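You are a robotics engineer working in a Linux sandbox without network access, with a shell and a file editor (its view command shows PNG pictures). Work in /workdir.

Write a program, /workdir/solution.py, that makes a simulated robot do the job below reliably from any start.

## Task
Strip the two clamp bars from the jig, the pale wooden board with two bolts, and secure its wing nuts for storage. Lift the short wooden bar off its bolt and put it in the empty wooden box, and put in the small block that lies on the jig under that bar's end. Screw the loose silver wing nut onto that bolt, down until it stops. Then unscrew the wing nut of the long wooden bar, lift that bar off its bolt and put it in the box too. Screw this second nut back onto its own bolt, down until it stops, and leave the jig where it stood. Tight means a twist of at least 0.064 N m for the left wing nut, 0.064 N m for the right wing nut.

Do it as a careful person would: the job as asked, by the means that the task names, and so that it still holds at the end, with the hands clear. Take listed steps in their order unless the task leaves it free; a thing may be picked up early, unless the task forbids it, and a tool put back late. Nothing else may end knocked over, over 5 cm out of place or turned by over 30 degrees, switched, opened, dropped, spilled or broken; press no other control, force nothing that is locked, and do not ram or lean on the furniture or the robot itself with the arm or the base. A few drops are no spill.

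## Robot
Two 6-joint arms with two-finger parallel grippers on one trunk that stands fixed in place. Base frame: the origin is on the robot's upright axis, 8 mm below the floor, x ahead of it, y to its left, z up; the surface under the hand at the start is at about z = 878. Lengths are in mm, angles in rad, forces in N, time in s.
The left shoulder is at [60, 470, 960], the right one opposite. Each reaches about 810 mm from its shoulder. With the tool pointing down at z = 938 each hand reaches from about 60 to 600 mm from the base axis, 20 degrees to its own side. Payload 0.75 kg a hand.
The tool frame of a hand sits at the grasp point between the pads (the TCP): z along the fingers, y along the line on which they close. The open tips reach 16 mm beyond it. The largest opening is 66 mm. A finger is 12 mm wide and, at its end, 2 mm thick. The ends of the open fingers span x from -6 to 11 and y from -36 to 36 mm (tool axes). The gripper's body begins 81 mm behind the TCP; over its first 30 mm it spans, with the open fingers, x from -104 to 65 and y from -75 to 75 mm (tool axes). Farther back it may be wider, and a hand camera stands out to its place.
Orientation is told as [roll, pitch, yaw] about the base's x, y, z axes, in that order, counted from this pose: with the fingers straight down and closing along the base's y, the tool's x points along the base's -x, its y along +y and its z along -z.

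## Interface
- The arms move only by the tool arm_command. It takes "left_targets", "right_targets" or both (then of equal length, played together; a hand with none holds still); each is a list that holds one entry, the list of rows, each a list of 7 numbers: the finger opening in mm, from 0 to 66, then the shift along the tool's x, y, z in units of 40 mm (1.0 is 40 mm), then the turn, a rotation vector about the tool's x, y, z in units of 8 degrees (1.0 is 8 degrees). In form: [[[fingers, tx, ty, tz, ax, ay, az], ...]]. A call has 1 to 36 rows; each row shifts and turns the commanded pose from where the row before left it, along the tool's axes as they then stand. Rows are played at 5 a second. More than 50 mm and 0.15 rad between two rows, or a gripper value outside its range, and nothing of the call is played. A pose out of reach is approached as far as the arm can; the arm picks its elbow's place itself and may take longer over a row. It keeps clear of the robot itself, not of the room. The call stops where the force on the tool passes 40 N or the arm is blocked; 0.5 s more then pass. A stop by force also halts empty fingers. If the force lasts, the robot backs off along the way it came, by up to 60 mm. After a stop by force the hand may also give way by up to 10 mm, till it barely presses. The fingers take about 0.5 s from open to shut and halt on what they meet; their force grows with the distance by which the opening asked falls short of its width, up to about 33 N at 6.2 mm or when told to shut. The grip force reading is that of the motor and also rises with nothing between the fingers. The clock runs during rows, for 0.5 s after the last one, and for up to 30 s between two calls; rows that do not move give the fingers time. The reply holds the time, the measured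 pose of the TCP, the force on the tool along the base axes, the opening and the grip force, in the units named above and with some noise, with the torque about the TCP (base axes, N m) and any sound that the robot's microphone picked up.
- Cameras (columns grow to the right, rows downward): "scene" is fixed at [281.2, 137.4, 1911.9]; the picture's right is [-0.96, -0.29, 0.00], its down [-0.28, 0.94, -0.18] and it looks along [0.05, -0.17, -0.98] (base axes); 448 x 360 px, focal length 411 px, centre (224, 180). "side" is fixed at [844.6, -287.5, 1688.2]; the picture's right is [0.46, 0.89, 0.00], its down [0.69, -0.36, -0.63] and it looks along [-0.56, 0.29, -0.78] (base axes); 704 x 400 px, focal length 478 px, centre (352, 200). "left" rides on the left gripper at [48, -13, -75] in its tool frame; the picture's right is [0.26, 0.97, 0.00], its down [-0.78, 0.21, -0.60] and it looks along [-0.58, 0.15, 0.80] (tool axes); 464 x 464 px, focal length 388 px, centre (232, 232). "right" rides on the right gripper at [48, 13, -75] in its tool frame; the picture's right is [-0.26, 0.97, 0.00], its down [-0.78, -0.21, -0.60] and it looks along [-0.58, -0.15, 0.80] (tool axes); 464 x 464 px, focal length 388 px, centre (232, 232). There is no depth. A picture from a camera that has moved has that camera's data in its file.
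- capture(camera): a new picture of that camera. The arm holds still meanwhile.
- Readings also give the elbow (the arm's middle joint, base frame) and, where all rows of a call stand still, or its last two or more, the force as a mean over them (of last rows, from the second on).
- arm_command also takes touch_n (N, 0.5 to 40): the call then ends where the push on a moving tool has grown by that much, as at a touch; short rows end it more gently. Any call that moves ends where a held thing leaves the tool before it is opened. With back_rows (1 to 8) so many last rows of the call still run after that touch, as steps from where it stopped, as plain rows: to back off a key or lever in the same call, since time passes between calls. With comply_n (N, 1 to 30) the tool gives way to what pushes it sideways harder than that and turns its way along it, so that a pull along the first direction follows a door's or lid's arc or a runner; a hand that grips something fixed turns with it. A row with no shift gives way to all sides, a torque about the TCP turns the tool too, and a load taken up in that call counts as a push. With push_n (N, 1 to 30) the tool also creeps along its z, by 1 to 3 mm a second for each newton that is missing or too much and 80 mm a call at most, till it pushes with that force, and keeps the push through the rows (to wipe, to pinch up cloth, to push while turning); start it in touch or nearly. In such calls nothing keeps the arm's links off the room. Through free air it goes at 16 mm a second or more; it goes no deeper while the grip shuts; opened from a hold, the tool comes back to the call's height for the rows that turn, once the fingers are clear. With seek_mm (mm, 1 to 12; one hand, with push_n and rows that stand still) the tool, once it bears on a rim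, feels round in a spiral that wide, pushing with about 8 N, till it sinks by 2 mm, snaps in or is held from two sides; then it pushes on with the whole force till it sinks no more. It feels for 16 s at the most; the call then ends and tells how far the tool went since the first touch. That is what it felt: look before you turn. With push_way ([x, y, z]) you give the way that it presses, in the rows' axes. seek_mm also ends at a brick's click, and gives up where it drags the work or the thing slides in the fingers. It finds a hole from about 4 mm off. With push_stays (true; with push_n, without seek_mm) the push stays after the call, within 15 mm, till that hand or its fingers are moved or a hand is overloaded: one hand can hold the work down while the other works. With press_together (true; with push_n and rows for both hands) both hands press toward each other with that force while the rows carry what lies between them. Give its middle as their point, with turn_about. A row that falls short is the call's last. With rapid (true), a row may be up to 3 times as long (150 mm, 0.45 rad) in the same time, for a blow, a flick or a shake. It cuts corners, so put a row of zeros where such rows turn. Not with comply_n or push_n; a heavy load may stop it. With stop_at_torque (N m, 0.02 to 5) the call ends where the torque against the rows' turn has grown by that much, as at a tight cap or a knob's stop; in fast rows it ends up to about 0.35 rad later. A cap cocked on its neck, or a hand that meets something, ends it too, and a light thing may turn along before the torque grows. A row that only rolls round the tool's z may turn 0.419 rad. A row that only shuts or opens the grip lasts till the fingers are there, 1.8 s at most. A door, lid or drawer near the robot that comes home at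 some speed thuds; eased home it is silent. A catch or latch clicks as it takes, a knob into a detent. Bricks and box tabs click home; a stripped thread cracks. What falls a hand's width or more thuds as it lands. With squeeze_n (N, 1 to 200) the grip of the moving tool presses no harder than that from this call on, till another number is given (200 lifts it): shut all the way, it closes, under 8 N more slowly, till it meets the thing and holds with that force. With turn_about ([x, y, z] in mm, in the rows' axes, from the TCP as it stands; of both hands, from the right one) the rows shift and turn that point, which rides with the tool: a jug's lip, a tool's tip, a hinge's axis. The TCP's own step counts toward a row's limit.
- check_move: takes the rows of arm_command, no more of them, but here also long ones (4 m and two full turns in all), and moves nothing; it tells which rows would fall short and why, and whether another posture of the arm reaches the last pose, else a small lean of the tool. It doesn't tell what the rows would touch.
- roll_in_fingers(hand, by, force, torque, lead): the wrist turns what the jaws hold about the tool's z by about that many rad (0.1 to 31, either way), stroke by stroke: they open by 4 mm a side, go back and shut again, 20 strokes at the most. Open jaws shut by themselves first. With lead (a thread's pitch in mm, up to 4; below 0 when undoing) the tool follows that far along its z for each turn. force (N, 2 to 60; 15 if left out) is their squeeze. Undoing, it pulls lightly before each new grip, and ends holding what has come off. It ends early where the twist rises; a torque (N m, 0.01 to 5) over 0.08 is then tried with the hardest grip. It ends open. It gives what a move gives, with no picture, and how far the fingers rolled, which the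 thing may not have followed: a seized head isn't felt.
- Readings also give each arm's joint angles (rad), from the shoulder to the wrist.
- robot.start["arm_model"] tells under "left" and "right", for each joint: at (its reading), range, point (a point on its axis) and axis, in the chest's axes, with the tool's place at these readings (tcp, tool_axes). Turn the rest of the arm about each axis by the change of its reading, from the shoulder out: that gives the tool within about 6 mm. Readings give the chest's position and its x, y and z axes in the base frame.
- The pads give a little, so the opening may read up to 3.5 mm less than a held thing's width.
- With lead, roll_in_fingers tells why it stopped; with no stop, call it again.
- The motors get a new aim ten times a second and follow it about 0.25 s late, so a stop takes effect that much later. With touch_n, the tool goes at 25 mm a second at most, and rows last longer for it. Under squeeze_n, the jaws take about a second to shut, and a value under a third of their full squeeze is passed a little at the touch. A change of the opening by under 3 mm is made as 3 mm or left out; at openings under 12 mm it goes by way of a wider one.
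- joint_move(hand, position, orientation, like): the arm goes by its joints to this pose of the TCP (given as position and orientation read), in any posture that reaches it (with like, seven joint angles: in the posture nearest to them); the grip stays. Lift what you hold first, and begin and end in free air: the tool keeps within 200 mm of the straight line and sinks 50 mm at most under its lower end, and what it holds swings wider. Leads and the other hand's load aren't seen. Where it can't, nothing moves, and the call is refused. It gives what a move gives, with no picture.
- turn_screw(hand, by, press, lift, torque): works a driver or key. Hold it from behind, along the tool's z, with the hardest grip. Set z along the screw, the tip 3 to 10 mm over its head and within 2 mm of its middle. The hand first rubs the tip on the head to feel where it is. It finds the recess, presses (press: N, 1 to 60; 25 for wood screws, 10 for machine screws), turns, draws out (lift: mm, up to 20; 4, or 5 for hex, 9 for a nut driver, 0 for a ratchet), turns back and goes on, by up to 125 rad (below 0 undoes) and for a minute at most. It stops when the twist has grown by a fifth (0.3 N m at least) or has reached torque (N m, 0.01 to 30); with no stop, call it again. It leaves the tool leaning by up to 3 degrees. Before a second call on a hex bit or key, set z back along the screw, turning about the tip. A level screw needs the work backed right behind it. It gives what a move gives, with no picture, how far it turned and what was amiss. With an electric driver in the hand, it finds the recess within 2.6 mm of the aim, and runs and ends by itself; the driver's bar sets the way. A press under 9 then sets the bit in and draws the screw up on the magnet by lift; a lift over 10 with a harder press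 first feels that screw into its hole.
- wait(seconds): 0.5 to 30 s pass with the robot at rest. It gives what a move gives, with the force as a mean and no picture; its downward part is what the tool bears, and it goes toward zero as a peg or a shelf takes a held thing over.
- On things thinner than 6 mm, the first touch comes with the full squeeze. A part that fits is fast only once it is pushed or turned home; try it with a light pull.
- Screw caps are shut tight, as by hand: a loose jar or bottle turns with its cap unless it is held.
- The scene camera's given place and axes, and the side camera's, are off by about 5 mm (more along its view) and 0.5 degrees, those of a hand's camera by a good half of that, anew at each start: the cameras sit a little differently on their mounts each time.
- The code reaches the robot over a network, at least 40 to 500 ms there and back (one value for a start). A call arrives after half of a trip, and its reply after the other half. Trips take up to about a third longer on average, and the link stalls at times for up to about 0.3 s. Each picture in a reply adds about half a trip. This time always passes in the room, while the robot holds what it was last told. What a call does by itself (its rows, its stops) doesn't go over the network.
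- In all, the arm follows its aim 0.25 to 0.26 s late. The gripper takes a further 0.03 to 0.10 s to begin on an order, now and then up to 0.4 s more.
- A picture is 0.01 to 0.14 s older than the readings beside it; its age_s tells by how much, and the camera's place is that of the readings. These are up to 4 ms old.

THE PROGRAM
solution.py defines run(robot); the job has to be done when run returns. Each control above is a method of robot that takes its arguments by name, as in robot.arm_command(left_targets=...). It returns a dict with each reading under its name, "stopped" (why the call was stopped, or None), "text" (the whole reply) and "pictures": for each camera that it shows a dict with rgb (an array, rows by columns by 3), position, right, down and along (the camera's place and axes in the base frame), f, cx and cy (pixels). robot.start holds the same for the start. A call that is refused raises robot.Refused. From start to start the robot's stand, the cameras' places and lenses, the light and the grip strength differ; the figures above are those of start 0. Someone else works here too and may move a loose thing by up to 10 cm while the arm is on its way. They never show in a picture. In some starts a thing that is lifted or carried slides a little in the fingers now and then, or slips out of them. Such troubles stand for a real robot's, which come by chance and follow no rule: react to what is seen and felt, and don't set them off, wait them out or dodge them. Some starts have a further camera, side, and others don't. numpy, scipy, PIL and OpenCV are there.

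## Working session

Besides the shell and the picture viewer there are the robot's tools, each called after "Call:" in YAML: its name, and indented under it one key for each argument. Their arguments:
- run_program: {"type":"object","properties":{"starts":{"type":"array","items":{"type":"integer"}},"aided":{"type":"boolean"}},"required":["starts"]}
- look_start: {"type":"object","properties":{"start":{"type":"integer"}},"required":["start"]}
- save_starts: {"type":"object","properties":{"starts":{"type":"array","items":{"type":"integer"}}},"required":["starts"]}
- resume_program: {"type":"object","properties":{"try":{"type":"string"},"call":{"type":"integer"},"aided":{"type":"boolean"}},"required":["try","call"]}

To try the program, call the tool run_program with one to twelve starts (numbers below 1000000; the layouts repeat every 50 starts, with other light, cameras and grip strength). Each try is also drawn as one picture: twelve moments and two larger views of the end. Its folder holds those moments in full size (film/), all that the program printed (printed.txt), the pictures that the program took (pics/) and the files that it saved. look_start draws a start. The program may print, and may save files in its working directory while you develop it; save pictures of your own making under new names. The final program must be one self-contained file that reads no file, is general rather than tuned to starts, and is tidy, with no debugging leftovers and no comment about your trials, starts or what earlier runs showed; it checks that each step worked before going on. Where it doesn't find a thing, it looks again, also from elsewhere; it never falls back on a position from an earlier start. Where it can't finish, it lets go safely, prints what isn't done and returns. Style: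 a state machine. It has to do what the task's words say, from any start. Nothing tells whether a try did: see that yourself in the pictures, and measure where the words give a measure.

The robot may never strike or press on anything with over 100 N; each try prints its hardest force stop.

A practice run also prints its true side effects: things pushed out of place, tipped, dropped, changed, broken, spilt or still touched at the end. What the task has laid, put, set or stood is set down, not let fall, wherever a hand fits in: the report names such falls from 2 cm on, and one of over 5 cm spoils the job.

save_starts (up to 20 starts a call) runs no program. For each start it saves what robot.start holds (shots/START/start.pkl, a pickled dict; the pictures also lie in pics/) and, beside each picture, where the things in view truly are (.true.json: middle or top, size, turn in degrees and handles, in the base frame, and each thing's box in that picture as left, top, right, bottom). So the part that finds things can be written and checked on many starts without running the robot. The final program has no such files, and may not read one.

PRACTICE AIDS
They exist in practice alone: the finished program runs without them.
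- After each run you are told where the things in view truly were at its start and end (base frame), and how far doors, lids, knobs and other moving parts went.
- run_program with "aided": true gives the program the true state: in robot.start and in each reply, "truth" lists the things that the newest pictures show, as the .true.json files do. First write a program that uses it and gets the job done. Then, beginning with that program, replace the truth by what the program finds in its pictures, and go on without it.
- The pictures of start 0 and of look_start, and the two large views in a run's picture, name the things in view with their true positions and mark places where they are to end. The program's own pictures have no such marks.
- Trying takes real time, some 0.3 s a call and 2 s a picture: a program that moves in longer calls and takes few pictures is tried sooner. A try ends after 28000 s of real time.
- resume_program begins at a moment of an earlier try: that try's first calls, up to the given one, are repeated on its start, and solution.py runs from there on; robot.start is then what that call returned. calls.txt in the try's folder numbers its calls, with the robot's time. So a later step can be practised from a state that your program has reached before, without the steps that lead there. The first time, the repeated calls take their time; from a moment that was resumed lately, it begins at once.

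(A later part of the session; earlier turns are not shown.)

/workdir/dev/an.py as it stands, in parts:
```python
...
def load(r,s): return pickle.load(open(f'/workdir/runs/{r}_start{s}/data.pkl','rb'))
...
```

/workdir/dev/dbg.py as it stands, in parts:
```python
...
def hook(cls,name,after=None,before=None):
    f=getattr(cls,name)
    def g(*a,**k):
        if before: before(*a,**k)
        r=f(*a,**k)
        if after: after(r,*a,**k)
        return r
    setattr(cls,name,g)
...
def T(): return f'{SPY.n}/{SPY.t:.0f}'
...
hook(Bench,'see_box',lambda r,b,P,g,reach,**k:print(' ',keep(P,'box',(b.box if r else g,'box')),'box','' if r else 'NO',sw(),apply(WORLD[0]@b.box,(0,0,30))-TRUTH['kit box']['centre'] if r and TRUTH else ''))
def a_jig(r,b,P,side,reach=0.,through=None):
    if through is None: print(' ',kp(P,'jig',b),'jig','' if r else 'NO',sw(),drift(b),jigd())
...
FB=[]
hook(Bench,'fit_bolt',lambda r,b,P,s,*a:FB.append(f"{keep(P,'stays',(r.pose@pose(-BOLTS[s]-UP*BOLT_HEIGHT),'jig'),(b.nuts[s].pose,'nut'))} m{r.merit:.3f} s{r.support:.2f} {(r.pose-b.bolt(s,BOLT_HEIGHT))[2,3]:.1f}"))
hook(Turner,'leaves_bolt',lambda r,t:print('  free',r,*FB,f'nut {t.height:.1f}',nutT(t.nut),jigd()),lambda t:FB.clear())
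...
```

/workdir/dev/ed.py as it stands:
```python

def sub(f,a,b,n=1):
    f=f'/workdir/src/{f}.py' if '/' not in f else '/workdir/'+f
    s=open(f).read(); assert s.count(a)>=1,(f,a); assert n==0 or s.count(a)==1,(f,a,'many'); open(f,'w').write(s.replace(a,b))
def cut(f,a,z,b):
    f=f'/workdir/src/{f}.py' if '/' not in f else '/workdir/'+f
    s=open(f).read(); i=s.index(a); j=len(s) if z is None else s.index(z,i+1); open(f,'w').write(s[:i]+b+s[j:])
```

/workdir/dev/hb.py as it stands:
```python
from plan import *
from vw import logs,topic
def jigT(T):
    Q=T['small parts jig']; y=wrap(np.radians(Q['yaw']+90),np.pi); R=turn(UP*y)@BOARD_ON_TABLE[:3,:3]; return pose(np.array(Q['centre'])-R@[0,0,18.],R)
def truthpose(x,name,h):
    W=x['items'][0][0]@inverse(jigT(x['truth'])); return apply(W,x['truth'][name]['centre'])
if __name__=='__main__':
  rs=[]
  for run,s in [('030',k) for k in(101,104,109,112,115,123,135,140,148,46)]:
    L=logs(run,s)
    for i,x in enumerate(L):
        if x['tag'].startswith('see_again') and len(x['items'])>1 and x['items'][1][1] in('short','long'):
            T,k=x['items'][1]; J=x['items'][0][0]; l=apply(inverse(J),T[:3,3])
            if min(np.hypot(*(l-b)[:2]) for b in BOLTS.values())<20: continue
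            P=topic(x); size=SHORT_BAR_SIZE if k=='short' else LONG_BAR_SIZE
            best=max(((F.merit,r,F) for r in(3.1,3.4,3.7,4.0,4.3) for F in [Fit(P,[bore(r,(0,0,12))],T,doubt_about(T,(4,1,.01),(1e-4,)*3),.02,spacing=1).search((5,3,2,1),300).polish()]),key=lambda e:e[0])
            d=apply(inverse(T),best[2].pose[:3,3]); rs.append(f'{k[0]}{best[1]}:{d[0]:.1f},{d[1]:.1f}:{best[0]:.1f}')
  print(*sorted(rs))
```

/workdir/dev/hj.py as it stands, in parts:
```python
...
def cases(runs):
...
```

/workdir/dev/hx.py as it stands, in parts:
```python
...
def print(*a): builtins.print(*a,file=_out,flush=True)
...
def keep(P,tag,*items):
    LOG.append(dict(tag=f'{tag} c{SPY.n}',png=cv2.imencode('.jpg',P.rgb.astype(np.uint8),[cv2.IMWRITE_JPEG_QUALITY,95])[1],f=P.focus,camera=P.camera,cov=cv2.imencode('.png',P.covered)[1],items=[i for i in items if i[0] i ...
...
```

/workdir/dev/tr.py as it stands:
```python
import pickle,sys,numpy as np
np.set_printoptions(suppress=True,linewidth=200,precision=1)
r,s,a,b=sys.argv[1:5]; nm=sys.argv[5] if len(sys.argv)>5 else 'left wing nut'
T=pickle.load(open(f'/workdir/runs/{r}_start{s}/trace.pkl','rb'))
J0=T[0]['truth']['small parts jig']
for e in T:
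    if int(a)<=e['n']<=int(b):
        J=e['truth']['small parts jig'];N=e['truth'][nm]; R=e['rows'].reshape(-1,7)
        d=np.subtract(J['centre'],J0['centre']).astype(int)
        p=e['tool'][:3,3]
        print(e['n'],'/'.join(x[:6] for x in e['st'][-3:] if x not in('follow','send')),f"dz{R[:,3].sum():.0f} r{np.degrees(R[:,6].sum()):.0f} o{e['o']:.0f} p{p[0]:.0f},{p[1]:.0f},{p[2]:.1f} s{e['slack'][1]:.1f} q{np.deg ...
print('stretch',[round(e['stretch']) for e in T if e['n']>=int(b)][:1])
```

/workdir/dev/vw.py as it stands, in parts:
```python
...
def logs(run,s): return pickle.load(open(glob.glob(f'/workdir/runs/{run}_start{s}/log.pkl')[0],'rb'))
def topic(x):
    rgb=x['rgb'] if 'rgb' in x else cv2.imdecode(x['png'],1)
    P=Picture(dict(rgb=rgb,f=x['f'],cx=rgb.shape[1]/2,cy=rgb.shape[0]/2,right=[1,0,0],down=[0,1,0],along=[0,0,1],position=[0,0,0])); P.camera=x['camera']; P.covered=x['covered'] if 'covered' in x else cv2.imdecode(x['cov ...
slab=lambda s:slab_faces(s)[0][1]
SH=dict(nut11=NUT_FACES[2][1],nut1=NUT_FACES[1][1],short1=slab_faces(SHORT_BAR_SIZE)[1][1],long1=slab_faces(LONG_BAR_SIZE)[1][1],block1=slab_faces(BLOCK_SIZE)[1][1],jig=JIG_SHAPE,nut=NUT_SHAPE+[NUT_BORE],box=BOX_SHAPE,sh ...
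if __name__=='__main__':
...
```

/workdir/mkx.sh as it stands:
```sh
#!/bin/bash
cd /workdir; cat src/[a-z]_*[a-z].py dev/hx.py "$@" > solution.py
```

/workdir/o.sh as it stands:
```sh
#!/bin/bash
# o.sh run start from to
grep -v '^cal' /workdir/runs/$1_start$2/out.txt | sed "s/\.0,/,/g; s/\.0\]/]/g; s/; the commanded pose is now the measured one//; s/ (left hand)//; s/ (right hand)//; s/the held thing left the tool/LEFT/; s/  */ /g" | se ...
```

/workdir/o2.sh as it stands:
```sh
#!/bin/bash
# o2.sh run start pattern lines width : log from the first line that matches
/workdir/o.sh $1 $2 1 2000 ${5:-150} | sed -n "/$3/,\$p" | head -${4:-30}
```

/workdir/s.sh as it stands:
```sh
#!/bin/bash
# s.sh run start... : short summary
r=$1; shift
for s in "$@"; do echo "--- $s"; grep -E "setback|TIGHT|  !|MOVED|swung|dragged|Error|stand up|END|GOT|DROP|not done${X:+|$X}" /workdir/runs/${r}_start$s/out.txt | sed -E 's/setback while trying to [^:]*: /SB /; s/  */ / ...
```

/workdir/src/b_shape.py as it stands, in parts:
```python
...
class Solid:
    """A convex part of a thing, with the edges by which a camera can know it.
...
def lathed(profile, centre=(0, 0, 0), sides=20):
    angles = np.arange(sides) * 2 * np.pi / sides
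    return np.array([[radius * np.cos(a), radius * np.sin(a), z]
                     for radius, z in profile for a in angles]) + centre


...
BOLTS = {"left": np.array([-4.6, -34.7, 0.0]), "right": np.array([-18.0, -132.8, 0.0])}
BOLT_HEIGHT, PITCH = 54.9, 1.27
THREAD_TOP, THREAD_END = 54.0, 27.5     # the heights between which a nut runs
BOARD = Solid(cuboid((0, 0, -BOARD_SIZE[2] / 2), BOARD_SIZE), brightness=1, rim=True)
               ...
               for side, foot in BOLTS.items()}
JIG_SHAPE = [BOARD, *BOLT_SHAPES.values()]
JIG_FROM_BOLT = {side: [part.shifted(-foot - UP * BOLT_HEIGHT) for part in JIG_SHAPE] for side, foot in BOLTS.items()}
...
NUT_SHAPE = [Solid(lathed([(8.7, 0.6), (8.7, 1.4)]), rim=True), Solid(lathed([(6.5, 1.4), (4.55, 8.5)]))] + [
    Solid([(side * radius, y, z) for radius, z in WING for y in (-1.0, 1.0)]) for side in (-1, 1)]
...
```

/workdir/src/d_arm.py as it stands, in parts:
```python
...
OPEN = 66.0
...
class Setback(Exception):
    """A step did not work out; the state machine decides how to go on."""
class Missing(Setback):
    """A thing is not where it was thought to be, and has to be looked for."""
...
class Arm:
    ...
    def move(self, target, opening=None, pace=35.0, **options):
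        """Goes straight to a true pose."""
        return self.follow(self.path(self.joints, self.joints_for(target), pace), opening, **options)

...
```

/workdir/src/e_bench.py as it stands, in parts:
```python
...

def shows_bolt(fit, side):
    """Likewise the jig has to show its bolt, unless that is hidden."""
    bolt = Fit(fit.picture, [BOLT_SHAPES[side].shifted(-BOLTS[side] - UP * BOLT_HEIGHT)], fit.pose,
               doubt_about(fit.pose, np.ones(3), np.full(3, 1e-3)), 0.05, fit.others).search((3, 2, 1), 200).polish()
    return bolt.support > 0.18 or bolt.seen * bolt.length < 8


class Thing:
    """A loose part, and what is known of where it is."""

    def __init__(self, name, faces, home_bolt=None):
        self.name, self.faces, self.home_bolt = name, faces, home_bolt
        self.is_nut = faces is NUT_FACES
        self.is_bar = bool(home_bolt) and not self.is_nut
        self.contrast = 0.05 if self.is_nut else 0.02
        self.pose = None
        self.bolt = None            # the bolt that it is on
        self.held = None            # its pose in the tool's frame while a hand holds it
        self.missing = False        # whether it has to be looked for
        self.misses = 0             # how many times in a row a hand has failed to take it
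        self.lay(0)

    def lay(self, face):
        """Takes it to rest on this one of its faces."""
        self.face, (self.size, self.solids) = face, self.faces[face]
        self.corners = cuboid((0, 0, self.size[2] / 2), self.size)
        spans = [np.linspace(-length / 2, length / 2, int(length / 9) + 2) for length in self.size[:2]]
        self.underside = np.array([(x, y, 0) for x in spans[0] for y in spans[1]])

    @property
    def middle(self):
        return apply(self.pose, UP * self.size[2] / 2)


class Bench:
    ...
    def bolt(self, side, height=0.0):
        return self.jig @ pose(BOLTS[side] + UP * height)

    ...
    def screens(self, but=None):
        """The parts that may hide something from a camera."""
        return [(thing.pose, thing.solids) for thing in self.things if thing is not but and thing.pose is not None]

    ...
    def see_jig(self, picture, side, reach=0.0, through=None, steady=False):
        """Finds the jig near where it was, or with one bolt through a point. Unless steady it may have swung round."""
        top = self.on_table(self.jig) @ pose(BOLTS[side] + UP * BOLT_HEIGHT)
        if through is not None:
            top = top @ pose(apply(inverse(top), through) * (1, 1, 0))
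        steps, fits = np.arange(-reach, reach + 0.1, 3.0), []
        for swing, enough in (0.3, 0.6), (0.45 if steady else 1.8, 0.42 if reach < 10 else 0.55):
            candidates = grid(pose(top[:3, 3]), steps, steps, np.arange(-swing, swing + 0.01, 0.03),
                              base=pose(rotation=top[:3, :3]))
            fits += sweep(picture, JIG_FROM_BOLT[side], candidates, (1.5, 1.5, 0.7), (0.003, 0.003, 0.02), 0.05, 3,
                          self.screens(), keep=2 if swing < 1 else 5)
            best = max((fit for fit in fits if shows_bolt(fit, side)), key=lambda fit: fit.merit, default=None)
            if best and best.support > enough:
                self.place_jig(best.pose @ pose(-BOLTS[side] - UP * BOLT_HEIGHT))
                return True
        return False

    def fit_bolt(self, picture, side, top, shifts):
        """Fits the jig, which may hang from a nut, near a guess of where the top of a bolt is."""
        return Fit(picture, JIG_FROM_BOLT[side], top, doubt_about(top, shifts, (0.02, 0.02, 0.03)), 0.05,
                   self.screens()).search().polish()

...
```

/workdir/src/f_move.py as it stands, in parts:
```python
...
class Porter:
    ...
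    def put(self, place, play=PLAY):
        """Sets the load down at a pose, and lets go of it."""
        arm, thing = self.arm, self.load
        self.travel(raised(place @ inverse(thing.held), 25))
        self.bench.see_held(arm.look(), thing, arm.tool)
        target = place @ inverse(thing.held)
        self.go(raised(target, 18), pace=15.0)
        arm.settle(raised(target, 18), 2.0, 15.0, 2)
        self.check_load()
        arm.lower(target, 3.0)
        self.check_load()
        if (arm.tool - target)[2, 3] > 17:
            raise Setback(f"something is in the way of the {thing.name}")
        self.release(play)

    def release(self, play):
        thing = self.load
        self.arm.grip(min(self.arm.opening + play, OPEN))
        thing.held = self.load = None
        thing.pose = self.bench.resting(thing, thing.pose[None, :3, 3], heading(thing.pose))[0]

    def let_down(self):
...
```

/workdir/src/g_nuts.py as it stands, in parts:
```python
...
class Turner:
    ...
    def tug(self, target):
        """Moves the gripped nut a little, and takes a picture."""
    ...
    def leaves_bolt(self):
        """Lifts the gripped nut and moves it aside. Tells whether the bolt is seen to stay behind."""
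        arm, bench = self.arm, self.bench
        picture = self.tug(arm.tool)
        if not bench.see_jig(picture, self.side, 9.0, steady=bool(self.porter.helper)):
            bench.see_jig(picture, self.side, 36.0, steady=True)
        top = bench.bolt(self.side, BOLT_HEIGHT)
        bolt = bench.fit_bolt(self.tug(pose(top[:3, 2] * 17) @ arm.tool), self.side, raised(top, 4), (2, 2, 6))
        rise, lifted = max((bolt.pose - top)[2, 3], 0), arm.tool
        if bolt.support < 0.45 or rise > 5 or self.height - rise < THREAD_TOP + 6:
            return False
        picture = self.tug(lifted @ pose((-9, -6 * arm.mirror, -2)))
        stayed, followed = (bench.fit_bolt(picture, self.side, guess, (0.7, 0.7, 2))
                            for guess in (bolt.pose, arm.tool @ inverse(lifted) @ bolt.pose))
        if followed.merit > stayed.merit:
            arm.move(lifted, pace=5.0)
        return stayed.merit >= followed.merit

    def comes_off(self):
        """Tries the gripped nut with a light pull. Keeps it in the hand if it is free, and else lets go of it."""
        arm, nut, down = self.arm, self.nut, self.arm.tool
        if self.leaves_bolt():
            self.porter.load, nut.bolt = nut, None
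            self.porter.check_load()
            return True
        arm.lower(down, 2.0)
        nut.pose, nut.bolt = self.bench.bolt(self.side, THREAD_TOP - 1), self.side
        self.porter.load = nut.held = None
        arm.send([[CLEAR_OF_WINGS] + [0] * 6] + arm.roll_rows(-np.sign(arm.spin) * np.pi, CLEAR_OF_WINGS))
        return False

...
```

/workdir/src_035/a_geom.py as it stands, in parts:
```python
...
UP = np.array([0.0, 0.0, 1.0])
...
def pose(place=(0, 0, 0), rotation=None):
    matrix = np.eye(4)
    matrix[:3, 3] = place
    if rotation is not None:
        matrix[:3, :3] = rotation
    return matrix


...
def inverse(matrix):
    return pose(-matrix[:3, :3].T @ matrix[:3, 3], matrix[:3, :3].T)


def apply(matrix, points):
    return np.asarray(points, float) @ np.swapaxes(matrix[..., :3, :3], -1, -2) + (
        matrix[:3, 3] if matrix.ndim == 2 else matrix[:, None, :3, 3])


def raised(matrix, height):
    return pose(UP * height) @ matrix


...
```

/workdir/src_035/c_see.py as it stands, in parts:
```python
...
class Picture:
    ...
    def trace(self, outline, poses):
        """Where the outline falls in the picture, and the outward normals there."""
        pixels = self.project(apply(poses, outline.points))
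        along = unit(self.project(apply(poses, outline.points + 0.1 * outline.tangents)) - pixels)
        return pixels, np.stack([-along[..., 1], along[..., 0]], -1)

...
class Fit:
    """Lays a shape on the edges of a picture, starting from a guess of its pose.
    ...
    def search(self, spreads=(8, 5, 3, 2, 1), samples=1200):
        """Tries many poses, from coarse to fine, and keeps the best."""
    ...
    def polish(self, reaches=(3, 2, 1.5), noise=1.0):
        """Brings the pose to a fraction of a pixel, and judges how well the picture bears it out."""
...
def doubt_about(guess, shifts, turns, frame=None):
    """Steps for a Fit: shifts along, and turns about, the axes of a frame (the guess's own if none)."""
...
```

```bash
cd /workdir; tail -4 runs/036_start313/out.txt; sed -i 's/def a_jig(r,b,P,side,reach=0.,through=None):/def a_jig(r,b,P,side,reach=0.,through=None,**k):/' dev/dbg.py; grep -h '^cal' runs/036_start313/out.txt; for s in 313 319 322 325 328 329 332 334 336 337 338 339; do echo -n "$s "; grep -h '^cal' runs/036_start$s/out.txt | awk '{printf "%s ",$6}';  grep -E "picked (right|left) wing nut|askew" runs/036_start$s/out.txt | sed -E 's/.*askew.*/ASK/; s/.*nut ([lr]) [-0-9.]+ +(MAKESHIFT)? *([0-9.]+) \[ *[-0-9.]+ +[-0-9.]+ +([-0-9.]+) *\].*/\1\3@\4/' | tr '\n' ' '; echo; done; ./s.sh 036 313 319 322 325 328 329 332 334 336 337 338 339 | grep -v TypeErr; ./o2.sh 036 325 'stow block' 14 150
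```

```text
    if after: after(r,*a,**k)
              ~~~~~^^^^^^^^^^
TypeError: a_jig() got an unexpected keyword argument 'steady'

cal 0 right True m0.39 s0.76 v0.69 [-0.8 -1.1 -0.2 -1.  -1.  -1.8] [  5.9 -18.2   4.5]
cal 1 right True m0.30 s0.68 v0.56 [-0.7 -0.8 -0.  -1.  -1.3 -1.7] [  5.8 -20.4   8.1]
cal 3 left True m0.35 s0.86 v0.56 [ 0.2  1.1 -0.1 -1.4  1.7 -0.8] [ 19.6 -20.1  18.2]
cal 4 left True m0.23 s0.78 v0.41 [ 0.   0.9 -0.5 -1.3  2.8 -0.7] [ 24.  -27.2  16.7]
313 s0.76 s0.68 s0.86 s0.78 r28.0@21. l28.0@22.1 
319 s0.86 s0.79 s0.85 s0.70 r28.3@19.1 
322 s0.83 s0.77 s0.88 s0.72 r28.2@18.7 l28.2@22.3 
325 s0.86 s0.78 s0.86 s0.74 r28.1@20.8 
328 s0.80 s0.71 s0.84 s0.73 l28.2@24.6 l28.2@20.7 
329 s0.86 s0.80 s0.89 s0.74 r28.1@21. l28.1@20.2 
332 s0.82 s0.76 s0.94 s0.76 r28.2@19.6 l28.2@22.3 
334 s0.81 s0.72 s0.86 s0.70 r28.1@21.8 l28.1@21.7 
336 s0.83 s0.74 s0.90 s0.76 r28.1@19.6 l28.1@18.9 
337 s0.85 s0.78 s0.92 s0.74 r28.1@23.2 
338 s0.82 s0.76 s0.87 s0.70 r28.0@21.4 
339 s0.84 s0.74 s0.90 s0.76 r28.1@22.6 
--- 313
! 53 97.9 [' 7 (right hand): LEFT
SB the short bar slipped out of the hand
--- 319
--- 322
--- 325
--- 328
--- 329
--- 332
7 BOX MOVED False m0.51 s0.75 v1.00 ; m0.51 s0.75 v1.00 [-16. 2.4 -0.2]
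14 BOX MOVED False m0.41 s0.60 v1.00 ; m0.41 s0.60 v1.00 [-16. 2.4 -0.2]
18 BOX MOVED False m0.56 s0.79 v1.00 ; m0.56 s0.79 v1.00 [-16.2 2.1 -0.1]
24 BOX MOVED False m0.53 s0.77 v1.00 ; m0.54 s0.77 v1.00 [-16.2 2.1 -0.1]
28 BOX MOVED False m0.57 s0.81 v1.00 ; m0.57 s0.81 v1.00 [-16.4 2. -0. ]
--- 334
--- 336
--- 337
--- 338
! 45 88.1 ["right hand out of reach, approached as far as the arm can: row 1 (row 1: the arm can't take that p
--- 339
== 67/130 real 177 cpu 23 stow block
 16 jig m0.37 s0.91 v0.55 (-1,3,0.8 y0) jig 0,3,0 y1 t5
 17 lying block m0.56 s0.94 v0.88 ; m0.44 s0.47 v0.89 e-3,-0,0 t5
 18 again block m0.58 s0.93 v0.87 e-1,-1,1 t5
 19 again block m0.68 s0.93 v1.00 e-2,-1,1 t5
 20 again block m0.65 s0.92 v1.00 e-0,-2,1 t5
85/159 picked block r 0.0 19.7 [ 0.9 0. 18.6] jig 0,3,0 y1 t5
 21 held m0.32 s0.90 v0.56 [ 1.6 0.1 17.8] -1 e-10,-3,3 t1
98/179 released; fell 0.0 believed 0.0 e-8,-3,-2 t21 jig 0,3,0 y1 t5
 22 box m0.59 s0.80 v1.00 [-13.2 4.1 4.8]
 23 again block m0.71 s0.92 v1.00 e-9,5,-1 t21
== 102/187 real 240 cpu 30 screw_down right
 24 jig m0.42 s0.95 v0.59 (-1,3,0.7 y0) jig 0,3,0 y1 t5
 25 jig m0.47 s0.96 v0.64 (1,2,2.3 y0) jig 0,3,0 y1 t5
```

```bash
cd /workdir; ./mkx.sh dev/dbg.py; python -c "import solution"; rm -rf runs/036_* runs/00* runs/01* runs/02[0-6]*; df -h . | tail -1
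```

```text
/dev/vda        252G  4.9G   77G   7% /
```

Call:
run_program:
  starts: [313,319,325]
  aided: true

```text
start 313: the program ran to its end; ended at 1724 s after 1164 calls; force stops 0; side effects: none; picture: runs/037_start313/film.png
truly, at the start (base frame, mm): short hold-down bar middle [366.0, 29.0, 895.0], turned -34.0 degrees; kit box top [395.0, -169.0, 866.0], turned -93.0 degrees; heel block middle [379.0, 3.0, 884.0], turned -63.0 degrees; small parts jig middle [388.0, 162.0, 895.0], turned -93.0 degrees; long hold-down bar middle [379.0, 130.0, 883.0], turned -39.0 degrees; left wing nut middle [380.0, 128.0, 911.0], turned -93.0 degrees; right wing nut middle [270.0, -63.0, 869.0], turned -93.0 degrees; kit box middle [395.0, -169.0, 891.0], turned -93.0 degrees; pine offcut middle [536.0, -246.0, 868.0], turned -128.0 degrees; pine offcut middle [540.0, -291.0, 868.0], turned -12.0 degrees; pine offcut middle [529.0, -335.0, 868.0], turned -136.0 degrees
truly, at the end (base frame, mm): short hold-down bar middle [400.0, -211.0, 872.0], turned -106.0 degrees; kit box top [392.0, -168.0, 866.0], turned -91.0 degrees; heel block middle [349.0, -91.0, 873.0], turned 179.0 degrees; small parts jig middle [384.0, 160.0, 895.0], turned -93.0 degrees; long hold-down bar middle [371.0, -140.0, 872.0], turned -105.0 degrees; kit box middle [392.0, -168.0, 891.0], turned -91.0 degrees; left wing nut middle [376.0, 126.0, 911.0], turned 54.0 degrees; pine offcut middle [529.0, -335.0, 868.0], turned -136.0 degrees; pine offcut middle [540.0, -291.0, 868.0], turned -12.0 degrees; pine offcut middle [536.0, -246.0, 868.0], turned -128.0 degrees; sanding block middle [529.0, -516.0, 876.0], turned -85.0 degrees; right wing nut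 middle [358.0, 28.0, 910.0], turned 150.0 degrees
truly, parts that move: mitre gauge head turns from 0 (shut) to 60 (open) degrees: -0 at the start, -0 to -0 on the way, -0 at the end

start 319: the program ran to its end; ended at 1954 s after 1308 calls; force stops 1, the hardest at 40 N; side effects: none; picture: runs/037_start319/film.png
truly, at the start (base frame, mm): short hold-down bar middle [376.0, -14.0, 912.0], turned -31.0 degrees; kit box top [416.0, -209.0, 883.0], turned -90.0 degrees; heel block middle [390.0, -39.0, 901.0], turned -59.0 degrees; small parts jig middle [391.0, 120.0, 913.0], turned -90.0 degrees; long hold-down bar middle [383.0, 88.0, 900.0], turned -36.0 degrees; left wing nut middle [385.0, 86.0, 929.0], turned -90.0 degrees; right wing nut middle [286.0, -110.0, 886.0], turned -90.0 degrees; kit box middle [416.0, -209.0, 908.0], turned -90.0 degrees; pine offcut middle [558.0, -276.0, 888.0], turned -125.0 degrees; pine offcut middle [568.0, -323.0, 885.0], turned -8.0 degrees
truly, at the end (base frame, mm): short hold-down bar middle [422.0, -250.0, 889.0], turned -104.0 degrees; kit box top [414.0, -208.0, 883.0], turned -89.0 degrees; heel block middle [372.0, -137.0, 890.0], turned -180.0 degrees; small parts jig middle [394.0, 126.0, 913.0], turned -89.0 degrees; long hold-down bar middle [397.0, -178.0, 889.0], turned -112.0 degrees; kit box middle [414.0, -208.0, 908.0], turned -89.0 degrees; left wing nut middle [388.0, 91.0, 929.0], turned 55.0 degrees; pine offcut middle [559.0, -368.0, 885.0], turned -133.0 degrees; pine offcut middle [568.0, -323.0, 885.0], turned -8.0 degrees; pine offcut middle [558.0, -276.0, 888.0], turned -125.0 degrees; sanding block middle [569.0, -548.0, 893.0], turned -82.0 degrees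; right wing nut middle [377.0, -7.0, 928.0], turned -110.0 degrees

start 325: the program ran to its end; ended at 1432 s after 906 calls; force stops 14, the hardest at 49 N; side effects: jig was pushed out of place; picture: runs/037_start325/film.png
truly, at the start (base frame, mm): short hold-down bar middle [356.0, -11.0, 901.0], turned -33.0 degrees; kit box top [390.0, -208.0, 872.0], turned -92.0 degrees; heel block middle [370.0, -37.0, 891.0], turned -61.0 degrees; small parts jig middle [376.0, 122.0, 902.0], turned -92.0 degrees; long hold-down bar middle [367.0, 90.0, 889.0], turned -38.0 degrees; left wing nut middle [369.0, 88.0, 918.0], turned -92.0 degrees; right wing nut middle [263.0, -105.0, 875.0], turned -92.0 degrees; kit box middle [390.0, -208.0, 897.0], turned -92.0 degrees; pine offcut middle [529.0, -280.0, 877.0], turned -127.0 degrees; pine offcut middle [537.0, -327.0, 874.0], turned -10.0 degrees; pine offcut middle [531.0, -368.0, 882.0], turned 135.0 degrees
truly, at the end (base frame, mm): short hold-down bar middle [396.0, -239.0, 878.0], turned 75.0 degrees; kit box top [390.0, -207.0, 872.0], turned -92.0 degrees; heel block middle [350.0, -132.0, 879.0], turned 177.0 degrees; small parts jig middle [408.0, 252.0, 902.0], turned -87.0 degrees; long hold-down bar middle [403.0, 219.0, 889.0], turned -33.0 degrees; left wing nut middle [402.0, 217.0, 945.0], turned -28.0 degrees; kit box middle [390.0, -207.0, 897.0], turned -92.0 degrees; pine offcut middle [531.0, -368.0, 882.0], turned 135.0 degrees; right wing nut middle [395.0, 119.0, 917.0], turned -91.0 degrees; pine offcut middle [537.0, -327.0, 874.0], turned -10.0 degrees; pine offcut middle [529.0, -280.0, 877.0], turned -127.0 degrees; sanding block middle [531.0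, -552.0, 882.0], turned -84.0 degrees
```

```bash
cd /workdir; X='RAKED|MAKESHIFT|free' N=50 W=130 ./s.sh 037 313 319 325
```

```text
--- 313
free False 41 m0.056 s0.47 10.8 nut 65.1 T58 r138 t5 -3,-2,7 y1 t5
TIGHT 437/651 T27 r243 t5 h26.6 n57 1 8 12 19 13 14
free False 57 m0.128 s0.83 8.9 nut 62.7 T53 r165 t9 3,-1,9 y0 t9
free True 60 m0.138 s0.84 -1.6 61 m0.140 s0.82 -1.3 62 m0.120 s0.78 -0.4 nut 73.1 T72 r344 t5 5,0,0 y1 t5
! 725 1096.9 [' 2 (left hand): LEFT
SB the long bar slipped out of the hand
free False 86 m0.052 s0.74 9.5 nut 65.9 T50 r28 t6 0,-2,14 y3 t6
TIGHT 1119/1658 T26 r148 t5 h26.0 n56 0 5 7 19 10 21
1134/1684 dragged l l [-11. 4.] 1,0,0 y-3 t5
1145/1700 swung 3 -7,-1,0 y-1 t5
1159/1717 dragged l l [ 8. -0.] -4,-2,0 y0 t5
END 1164/1724 -4,-2,0 y0 t5
--- 319
free False 37 m0.089 s0.92 12.4 nut 69.2 T60 r250 t5 -3,1,7 y-1 t5
! 150 257.7 [' 2 (right hand): FORCE at 40 N
TIGHT 440/652 T27 r339 t5 h26.5 n52 3 7 14 16 16 11
! 603 896.9 [' 6 (left hand): LEFT
free False 53 m0.077 s0.53 17.7 nut 68.4 T50 r163 t7 -17,14,18 y4 t8
free True 56 m0.138 s0.88 0.6 57 m0.145 s0.89 0.5 58 m0.130 s0.83 3.9 nut 75.5 T75 r343 t5 -9,15,0 y1 t5
SB the long bar slipped out of the hand
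802/1196 swung -14 22,19,0 y5 t5
817/1215 dragged l l [-25. -18.] -3,2,0 y2 t5
3 SB the left wing nut sits askew in the hand
free False 103 m0.052 s0.71 7.1 nut 65.9 T51 r27 t8 -6,3,14 y2 t8
TIGHT 1301/1934 T26 r144 t5 h26.5 n49 4 2 14 12 20 16
END 1308/1954 3,6,0 y1 t5
--- 325
! 141 256.3 [' 4 (left hand): FORCE at 40 N
free True 37 m0.097 s0.93 0.9 38 m0.109 s0.85 1.1 39 m0.070 s0.54 0.5 nut 80.5 T84 r190 t17 -2,2,0 y0 t5
SB the right wing nut sits askew in the hand
free False 51 m0.091 s0.95 9.2 nut 62.7 T57 r250 t5 -1,3,5 y0 t5
TIGHT 532/836 T26 r357 t5 h27.2 n59 3 1 8 16 15 18
free True 66 m0.113 s0.62 -1.7 67 m0.113 s0.64 -1.0 68 m0.107 s0.57 -0.4 nut 69.6 T52 r159 t15 14,16,15 y0 t15
! 812 1318.5 [' 3 (left hand): FORCE at 40 N
! 813 1320.6 [' 6 (left hand): FORCE at 40 N
SB something is in the way of the left wing nut
! 820 1329.2 [' 5 (left hand): FORCE at 40 N
SB something is in the way of the left wing nut
! 827 1337.5 [' 3 (left hand): FORCE at 40 N
SB something is in the way of the left wing nut
! 835 1347.0 [' 4 (left hand): FORCE at 40 N
SB something is in the way of the left wing nut
! 844 1357.4 [' 3 (left hand): FORCE at 43 N
SB something is in the way of the left wing nut
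! 852 1366.9 [' 4 (left hand): FORCE at 44 N
SB something is in the way of the left wing nut
! 861 1377.3 [' 4 (left hand): FORCE at 40 N
SB something is in the way of the left wing nut
! 870 1387.7 [' 3 (left hand): FORCE at 43 N
SB something is in the way of the left wing nut
! 879 1398.2 [' 3 (left hand): FORCE at 43 N
SB something is in the way of the left wing nut
! 888 1409.2 [' 4 (left hand): FORCE at 40 N
SB something is in the way of the left wing nut
! 897 1419.6 [' 4 (left hand): FORCE at 49 N
SB something is in the way of the left wing nut
! 901 1424.4 [' 3 (left hand): FORCE at 47 N
not done: unscrew the long bar's nut
not done: put the long bar in the box
not done: screw the second nut back down
not done: leave the where it stood
END 906/1432 32,130,0 y5 t5
```

```bash
cd /workdir; ./o2.sh 037 325 'unscrew left' 22 170; cd dev; python vw.py 3 1 037:325:64,65,66,67,68,69; python tr.py 037 325 788 812 'left wing nut'
```

```text
== 532/836 real 1046 cpu 91 unscrew left
 57 jig m0.25 s0.96 v0.34 (4,2,-0.1 y1) jig 3,2,0 y1 t5
546/873 brace ('right', array([-1.7, 0.1, 13.9]), array([ -72.8, -159. , 0.6])) jig 3,3,0 y1 t5
 58 548/874 h27.5>25.6 T26 r359 t5 [-0. -1.5 48.5] jig 3,3,0 y1 t5
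 59 557/887 h25.8>26.7 T26 r36 t5 [ 1.8 1.1 14.7] L jig 4,4,0 y1 t5
 60 569/902 h26.8>27.8 T26 r74 t5 [ 0.1 0.2 19.2] Ltt jig 2,5,0 y2 t5
 61 587/934 h29.7>29.7 T29 r72 t5 [-1.1 -0.2 24.2] jig 3,5,0 y1 t5
 62 770/1238 h50.0>50.0 T50 r31 t5 [ 1.5 0.4 21.7] LtLttLLt jig 5,9,0 y2 t5
 63 789/1271 h53.2>52.7 T52 r27 t5 [ 1.3 0.4 22.2] jig 6,8,0 y1 t5
 64 795/1281 h53.4>53.5 T53 r206 t5 [ 1.7 -0.2 21.5] jig 6,8,0 y1 t5
 65 jig m0.14 s0.94 v0.19 (5,6,-0.4 y1) jig 4,9,0 y2 t5
 free True 66 m0.113 s0.62 -1.7 67 m0.113 s0.64 -1.0 68 m0.107 s0.57 -0.4 nut 69.6 T52 r159 t15 jig 14,16,15 y0 t15
 69 held m0.40 s0.59 v0.78 [ 2.3 -0. 12. ] -2 e4,-3,-1 t5
 ! 812 1318.5 ['stopped in row 3: the force on the tool passed its limit at 40 N (the readings are from after the stop)']
 ! 813 1320.6 ['stopped in row 6: the force on the tool passed its limit at 40 N (the readings are from after the stop)']
setback while trying to unscrew the long bar's nut: something is in the way of the left wing nut
 70 held NO m0.08 s0.30 v0.38 [ 2.3 -0. 12. ] -2 e10,-7,-24 t4
 ! 820 1329.2 ['stopped in row 5: the force on the tool passed its limit at 40 N (the readings are from after the stop)']
setback while trying to unscrew the long bar's nut: something is in the way of the left wing nut
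 71 held NO m0.07 s0.38 v0.33 [ 2.3 -0. 12. ] -2 e12,-7,-27 t4
 ! 827 1337.5 ['stopped in row 3: the force on the tool passed its limit at 40 N (the readings are from after the stop)']
setback while trying to unscrew the long bar's nut: something is in the way of the left wing nut
788 run_to/stroke/let_go dz-4 r180 o50 p380,74,965.3 s0.3 q25.53 f-0 J6,8,0 y1 t5 N373,96,943 t5
790 run_to/stroke/grasp dz0 r5 o50 p380,75,965.4 s0.3 q25.54 f-2 J6,8,0 y1 t5 N373,96,943 t5
791 stroke/grasp/grip dz0 r0 o28 p380,74,965.4 s0.3 q25.54 f-0 J6,8,0 y1 t5 N373,96,943 t4
792 unscre/run_to/stroke dz4 r0 o28 p380,74,965.4 s0.3 q25.57 f8 J6,8,0 y1 t5 N373,96,943 t4
793 unscre/run_to/stroke dz-1 r-180 o28 p381,73,965.6 s0.3 q25.57 f14 J6,8,0 y1 t5 N373,96,944 t5
794 run_to/stroke/let_go dz-4 r180 o50 p379,74,965.5 s0.3 q25.61 f-2 J6,8,0 y1 t5 N373,96,944 t5
796 take_o/grasp/grip dz0 r0 o28 p379,74,965.5 s0.3 q25.58 f0 J6,8,0 y1 t5 N373,96,944 t5
797 attemp/unscre/take_o dz0 r-313 o28 p379,75,966.4 s0.3 q25.53 f6 J4,9,0 y2 t5 N372,97,945 t5
799 tug/move dz-32 r-0 o28 p376,74,972.5 s0.3 q25.57 f-17 J4,8,6 y1 t8 N369,96,950 t8
800 tug/move dz-11 r-0 o28 p375,71,981.3 s-1.0 q25.54 f-19 J10,4,14 y-2 t14 N368,92,957 t14
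802 tug/move dz1 r0 o28 p372,75,981.3 s-1.0 q24.48 f-4 J7,8,14 y-1 t14 N366,96,957 t14
803 tug/move dz-1 r-1 o28 p377,80,981.3 s-1.0 q24.40 f-10 J11,13,14 y0 t14 N371,101,957 t14
805 unbrac/move dz-80 r1 o0 p306,-70,965.8 s1.0 q9.76 f-8 J22,22,21 y1 t16 N381,110,964 t16
806 unbrac/move dz-154 r-60 o0 p294,-377,1122.3 s-1.0 q-18.62 f-7 J22,22,21 y1 t16 N381,110,965 t16
807 go/move dz-11 r-0 o28 p387,90,996.4 s-1.0 q23.51 f-14 J22,21,28 y3 t17 N381,110,972 t17
808 go/move dz15 r149 o28 p426,173,994.8 s-0.4 q16.74 f0 J49,102,20 y-10 t7 N417,196,969 t7
809 go/move dz71 r2 o25 p428,172,954.6 s-1.0 q17.86 f16 J55,106,0 y-8 t5 N417,196,944 t5
811 go/move dz30 r6 o14 p431,168,938.5 s1.0 q18.73 f28 J54,106,0 y-8 t5 N416,195,944 t5
812 settle/move dz14 r1 o12 p431,167,935.8 s0.0 q18.74 f5 J54,107,0 y-8 t5 N416,196,945 t5
stretch [466]
```

View /tmp/a.png

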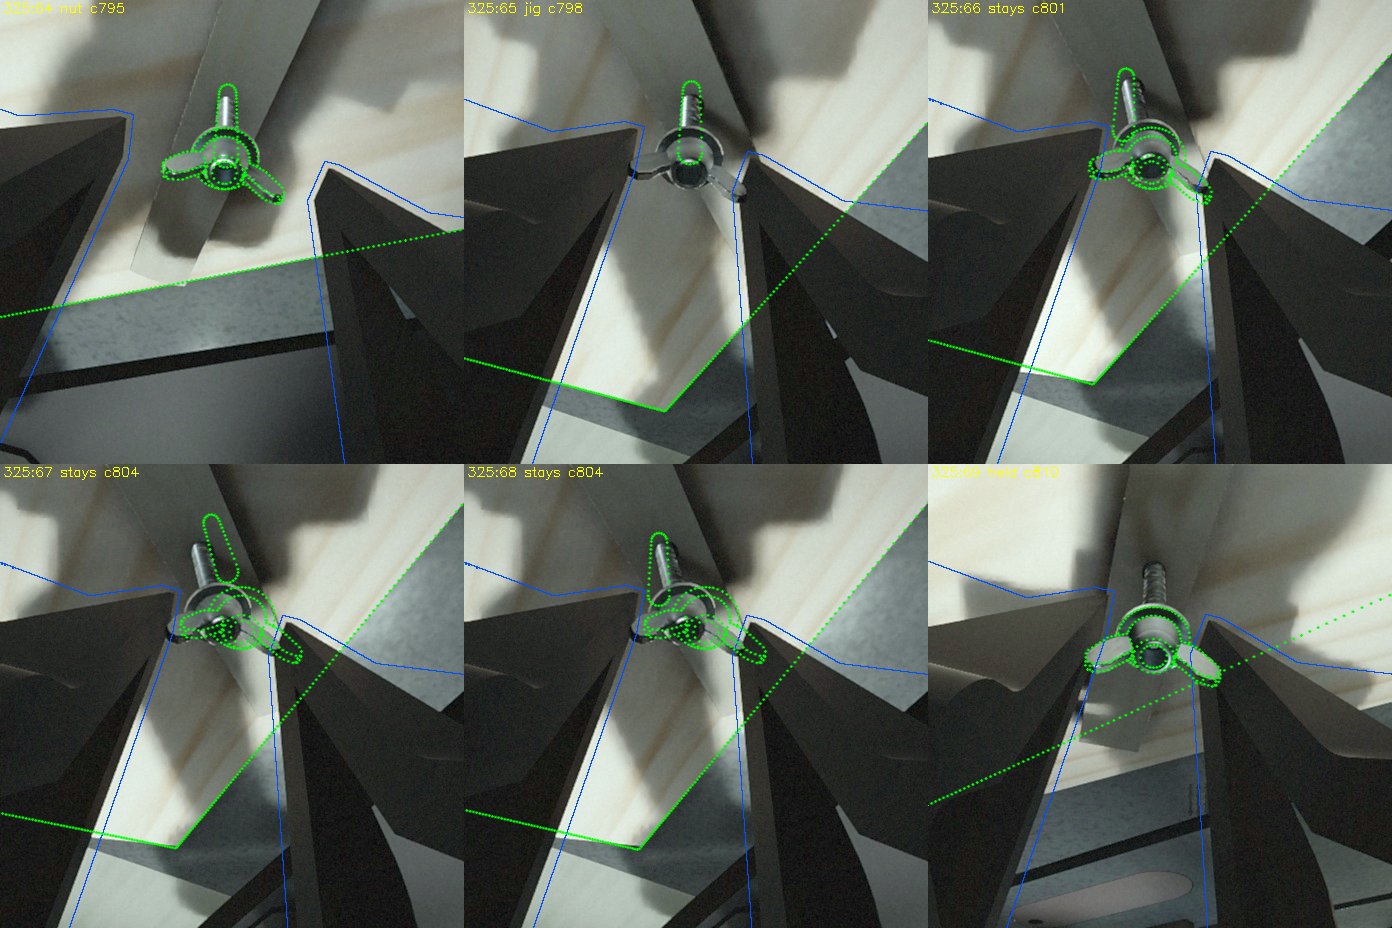

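```bash
cd /workdir/dev; cat > hs.py <<'E'
from hb import *
SHANK=[Solid(lathed([(3.17,-40),(3.17,-.9),(2.3,0)]))]
def shank(P,top,sh,tilt,N): return Fit(P,SHANK,top,doubt_about(top,sh,(tilt,tilt,1e-3)),.05,[(N,NUT_SHAPE)],3).search().polish()
out={}
for d in sorted(sum((glob.glob(f'/workdir/runs/{r}*') for r in ('028','029','030','031','032','035','037')),[])):
    run,s=d.split('/')[-1].split('_start')
    try: L=logs(run,s); TR=pickle.load(open(d+'/trace.pkl','rb'))
    except Exception: continue
    for i,x in enumerate(L):
        if x['tag'].startswith('stays') and L[i-1]['tag']!=x['tag']:
            stage=2 if L[i-1]['tag'].startswith('stays') else 1
            e=[e for e in TR if e['n']<=int(x['tag'].split(' c')[1])][-1]; J=e['jig']; N=x['items'][1][0]; P=topic(x); T=x['truth']
            side=min(BOLTS,key=lambda k:np.linalg.norm(apply(J,BOLTS[k])-N[:3,3])); top=J@pose(BOLTS[side]+UP*BOLT_HEIGHT)
            att=T['small parts jig']['centre'][2]-L[0]['truth']['small parts jig']['centre'][2]>2
            a=shank(P,top,(2.5,2.5,1.5),.01,N); h=shank(P,N,(1,1,1.5),.1,N); off=np.linalg.norm(apply(inverse(top),N[:3,3])[:2])
            out.setdefault((stage,bool(att)),[]).append((a.merit-h.merit,f'{a.merit*100:.0f}/{h.merit*100:.0f}'+(f'o{off:.0f}' if stage==2 else ''),f'{run}:{s}:{i}'))
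for k,v in sorted(out.items()):
    v.sort(reverse=k[1]); print(k,len(v),*[a[1]+'@'+a[2] for a in v[:4]],*[a[1] for a in v[4:]])
E
time python hs.py
```

```text
Traceback (most recent call last):
  File "/workdir/dev/hs.py", line 12, in <module>
    e=[e for e in TR if e['n']<=int(x['tag'].split(' c')[1])][-1]; J=e['jig']; N=x['items'][1][0]; P=topic(x); T=x['truth']
                                                                                 ~~~~~~~~~~^^^
IndexError: list index out of range

real	0m0.559s
user	0m0.637s
sys	0m0.069s
```

```bash
cd /workdir/dev; sed -i "s/if x\['tag'\].startswith('stays') and L/if x['tag'].startswith('stays') and len(x['items'])>1 and L/" hs.py; time python hs.py
```

```text
(1, False) 36 52/59@030:148:53 52/58@037:313:60 52/58@035:321:63 39/44@031:205:53 54/58 47/49 56/59 47/49 58/60 58/59 43/43 53/54 52/53 48/48 56/54 58/57 50/49 46/45 56/55 52/49 41/38 3/0 32/29 51/48 34/30 55/51 53/49 54/49 35/28 53/47 56/49 61/54 59/47 45/29 49/25 42/0
(1, True) 62 42/24@035:321:45 15/0@030:115:96 57/43@029:2:48 59/48@037:319:37 49/39 39/30 30/23 28/20 27/19 29/23 46/39 27/21 59/52 53/47 47/41 50/45 24/19 27/23 26/23 27/23 37/34 52/49 56/53 50/47 28/25 58/55 31/29 45/42 40/38 28/26 60/58 48/46 53/52 29/28 58/57 23/22 47/46 56/56 42/42 54/55 40/41 40/41 27/28 56/57 55/56 54/56 42/44 33/35 28/30 26/28 33/35 27/30 36/39 39/43 26/30 54/58 56/60 31/36 24/29 23/30 32/41 31/44
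(2, False) 16 57/37o12@035:319:48 52/30o10@035:324:60 43/19o9@032:205:60 60/34o9@032:233:58 54/26o10 53/24o12 56/25o10 34/0o9 52/16o12 50/13o7 47/0o12 53/0o13 53/0o11 54/0o12 55/0o12 57/0o14
(2, True) 5 27/24o10@035:308:83 34/32o10@031:210:78 43/48o3@030:123:65 42/51o2@030:123:64 18/38o6
real	0m28.209s
user	0m31.159s
sys	0m2.360s
```

```bash
cd /workdir/dev; sed -i "s/a=shank(P,top,(2.5,2.5,1.5),.01,N);/a=shank(P,top,(3,3,1.5),.01,N) if stage==1 else shank(P,a.pose,(.7,.7,1),.005,N);/; s/^for k,v in sorted(out.items()):/for k,v in sorted(out.items())[2:]:/" hs.py; time python hs.py;  grep -h 'free False' ../runs/03*/out.txt | awk '{print $5}' | sort | head -20 | tr '\n' ' '; python vw.py 3 1 030:115:96 035:308:83 035:319:48
```

```text
(2, False) 16 38/37o12@035:319:48 59/34o9@032:233:58 56/30o10@035:324:60 46/19o9@032:205:60 39/13o7 29/0o9 53/24o12 55/25o10 57/26o10 51/16o12 47/0o13 48/0o12 52/0o11 55/0o12 55/0o12 57/0o14
(2, True) 5 16/24o10@035:308:83 40/48o3@030:123:65 40/51o2@030:123:64 19/32o10@031:210:78 6/38o6
s0.21 s0.22 s0.30 s0.30 s0.31 s0.31 s0.36 s0.41 s0.46 s0.46 s0.46 s0.46 s0.47 s0.50 s0.52 s0.52 s0.53 s0.53 s0.53 s0.58 
real	0m27.279s
user	0m30.975s
sys	0m1.993s
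```

View /tmp/a.png

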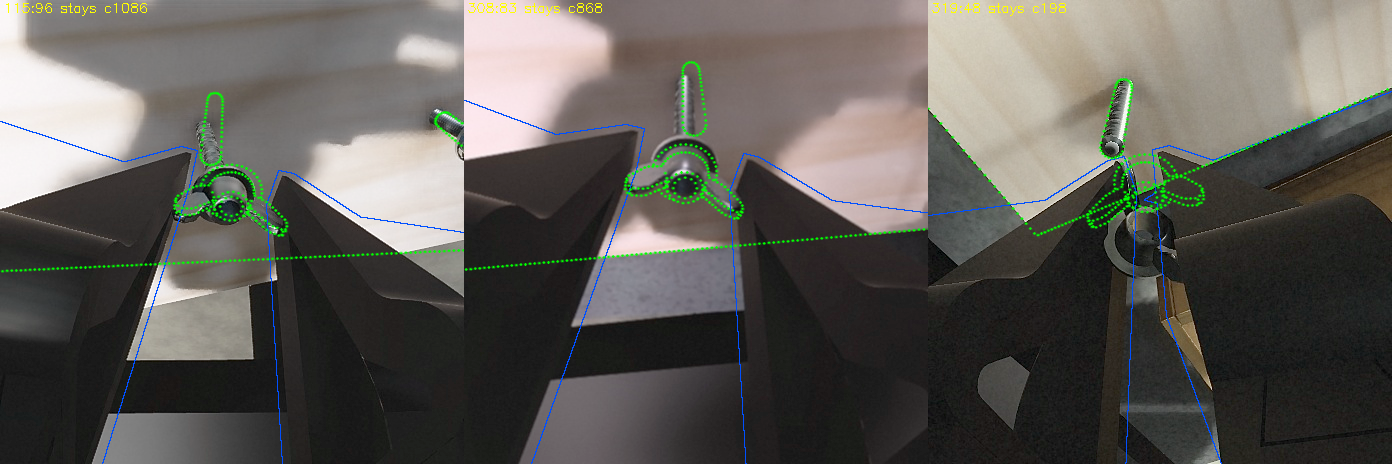

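```bash
cd /workdir/dev; cat > p7.py <<'E'
from ed import *
sub('b_shape','''JIG_SHAPE = [BOARD''','''SHANK = [Solid(lathed([(3.17, -40), (3.17, -0.9), (2.3, 0)]))]       # the upper part of a bolt, from its top
JIG_SHAPE = [BOARD''')
cut('e_bench','def shows_bolt','class Thing','''def fit_shank(picture, top, shift, slant, others):
    """Fits a bolt by itself, near a guess of where its top is."""
    doubt = doubt_about(top, (shift, shift, 1.5), (slant, slant, 1e-3))
    return Fit(picture, SHANK, top, doubt, 0.05, others, spacing=3).search((8, 5, 3, 2, 1), 600).polish()


def shows_bolt(fit):
    """Whether a fit of the jig has its bolt on one in the picture, unless that is hidden."""
    shank = fit_shank(fit.picture, fit.pose, 1.0, 1e-3, fit.others)
    return shank.support > 0.18 or shank.seen * shank.length < 10


''')
sub('e_bench','shows_bolt(fit, side))','shows_bolt(fit))')
sub('e_bench','''    def fit_bolt(self, picture, side, top, shifts):''','''    def fit_jig(self, picture, side, top):''')
sub('e_bench','''doubt_about(top, shifts, (0.02, 0.02, 0.03))''','''doubt_about(top, (2, 2, 6), (0.02, 0.02, 0.03))''')
cut('g_nuts','''        top = bench.bolt(self.side, BOLT_HEIGHT)
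''','''    def comes_off''','''        top = bench.bolt(self.side, BOLT_HEIGHT)
        picture = self.tug(pose(top[:3, 2] * 17) @ arm.tool)
        jig, lifted = bench.fit_jig(picture, self.side, raised(top, 4)), arm.tool
        rise = max((jig.pose - top)[2, 3], 0) if jig.support > 0.45 else 0.0
        if rise > 5 or self.height - rise < THREAD_TOP + 6:
            return False
        top = fit_shank(picture, top, 3.0, 0.01, bench.screens()).pose
        picture = self.tug(lifted @ pose((-9, -12 * arm.mirror, -2)))
        stayed = fit_shank(picture, top, 1.5, 0.005, bench.screens()).merit
        followed = fit_shank(picture, self.nut.pose, 1.5, 0.1, bench.screens()).merit
        if stayed > max(followed + 0.06, 0.2):
            return True
        arm.move(lifted, pace=5.0)
        return False

''')
sub('f_move','''        if (arm.tool - target)[2, 3] > 17:
            raise Setback(f"something is in the way of the {thing.name}")
''','''        if (arm.tool - target)[2, 3] > 17:
            thing.misses += 1
            if thing.misses < 2:
                raise Setback(f"something is in the way of the {thing.name}")
            self.release(OPEN / 2)
            raise Missing(thing, f"the {thing.name} is caught on something")
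''')
sub('f_move','''        thing.held = self.load = None
        thing.pose = self.bench.resting''','''        thing.held = self.load = None
        thing.misses = 0
        thing.pose = self.bench.resting''')
sub('e_bench','a hand has failed to take it','a hand has failed to take it or to set it down')
sub('dev/dbg.py',"hook(Bench,'fit_bolt',","""_fs=fit_shank
def fit_shank(P,top,sh,sl,o):
    r=_fs(P,top,sh,sl,o)
    if sl>2e-3: FB.append(f"[{keep(P,'shank',(r.pose,'shank'))} {r.merit:.2f}]")
    return r
hook(Bench,'fit_jig',""")
sub('dev/vw.py','SH=dict(','SH=dict(shank=SHANK,')
E
python p7.py; sed -i "s/a=shank(P,top,(3,3,1.5),.01,N) if stage==1 else shank(P,a.pose,(.7,.7,1),.005,N); h=shank(P,N,(1,1,1.5),.1,N)/o=[(N,NUT_SHAPE)]+[(e['things']['long bar'],slab(LONG_BAR_SIZE))]*(e['things']['long bar'] is not None); a=fit_shank(P,top,3,.01,o) if stage==1 else fit_shank(P,a.pose,1.5,.005,o); h=fit_shank(P,N,1.5,.1,o)/; s/^from hb import \*/from hb import *\nfrom vw import slab/" hs.py; python hs.py
cat > hj3.py <<'E'
from hj import *
r=sorted((round(float(F.support),2),round(F.seen*F.length),n) for n,b,P,side,x in cases(['030','031','032','035','037']) for F in [fit_shank(P,x['items'][0][0]@pose(BOLTS[side]+UP*BOLT_HEIGHT),1.,1e-3,b.screens())])
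print(r[:10])
E
python hj3.py
```

```text
(2, False) 16 34/22o9@032:205:94 49/32o7@037:325:38 55/36o10@035:324:60 56/35o10@031:214:69 60/37o9 53/30o9 51/28o12 54/30o11 56/29o10 55/27o12 53/24o12 55/18o12 46/0o12 48/0o13 54/0o12 56/0o14
(2, True) 5 28/23o10@035:308:83 35/32o10@031:210:78 45/52o2@030:123:64 41/48o3@030:123:65 16/41o6
[(0.09, 48, '035:313:44'), (0.31, 35, '031:214:86'), (0.31, 46, '031:214:92'), (0.31, 46, '035:313:36'), (0.33, 46, '035:313:42'), (0.34, 39, '037:319:86'), (0.35, 36, '031:214:94'), (0.36, 33, '032:205:96'), (0.36, 36, '037:313:83'), (0.36, 39, '031:220:42')]
```

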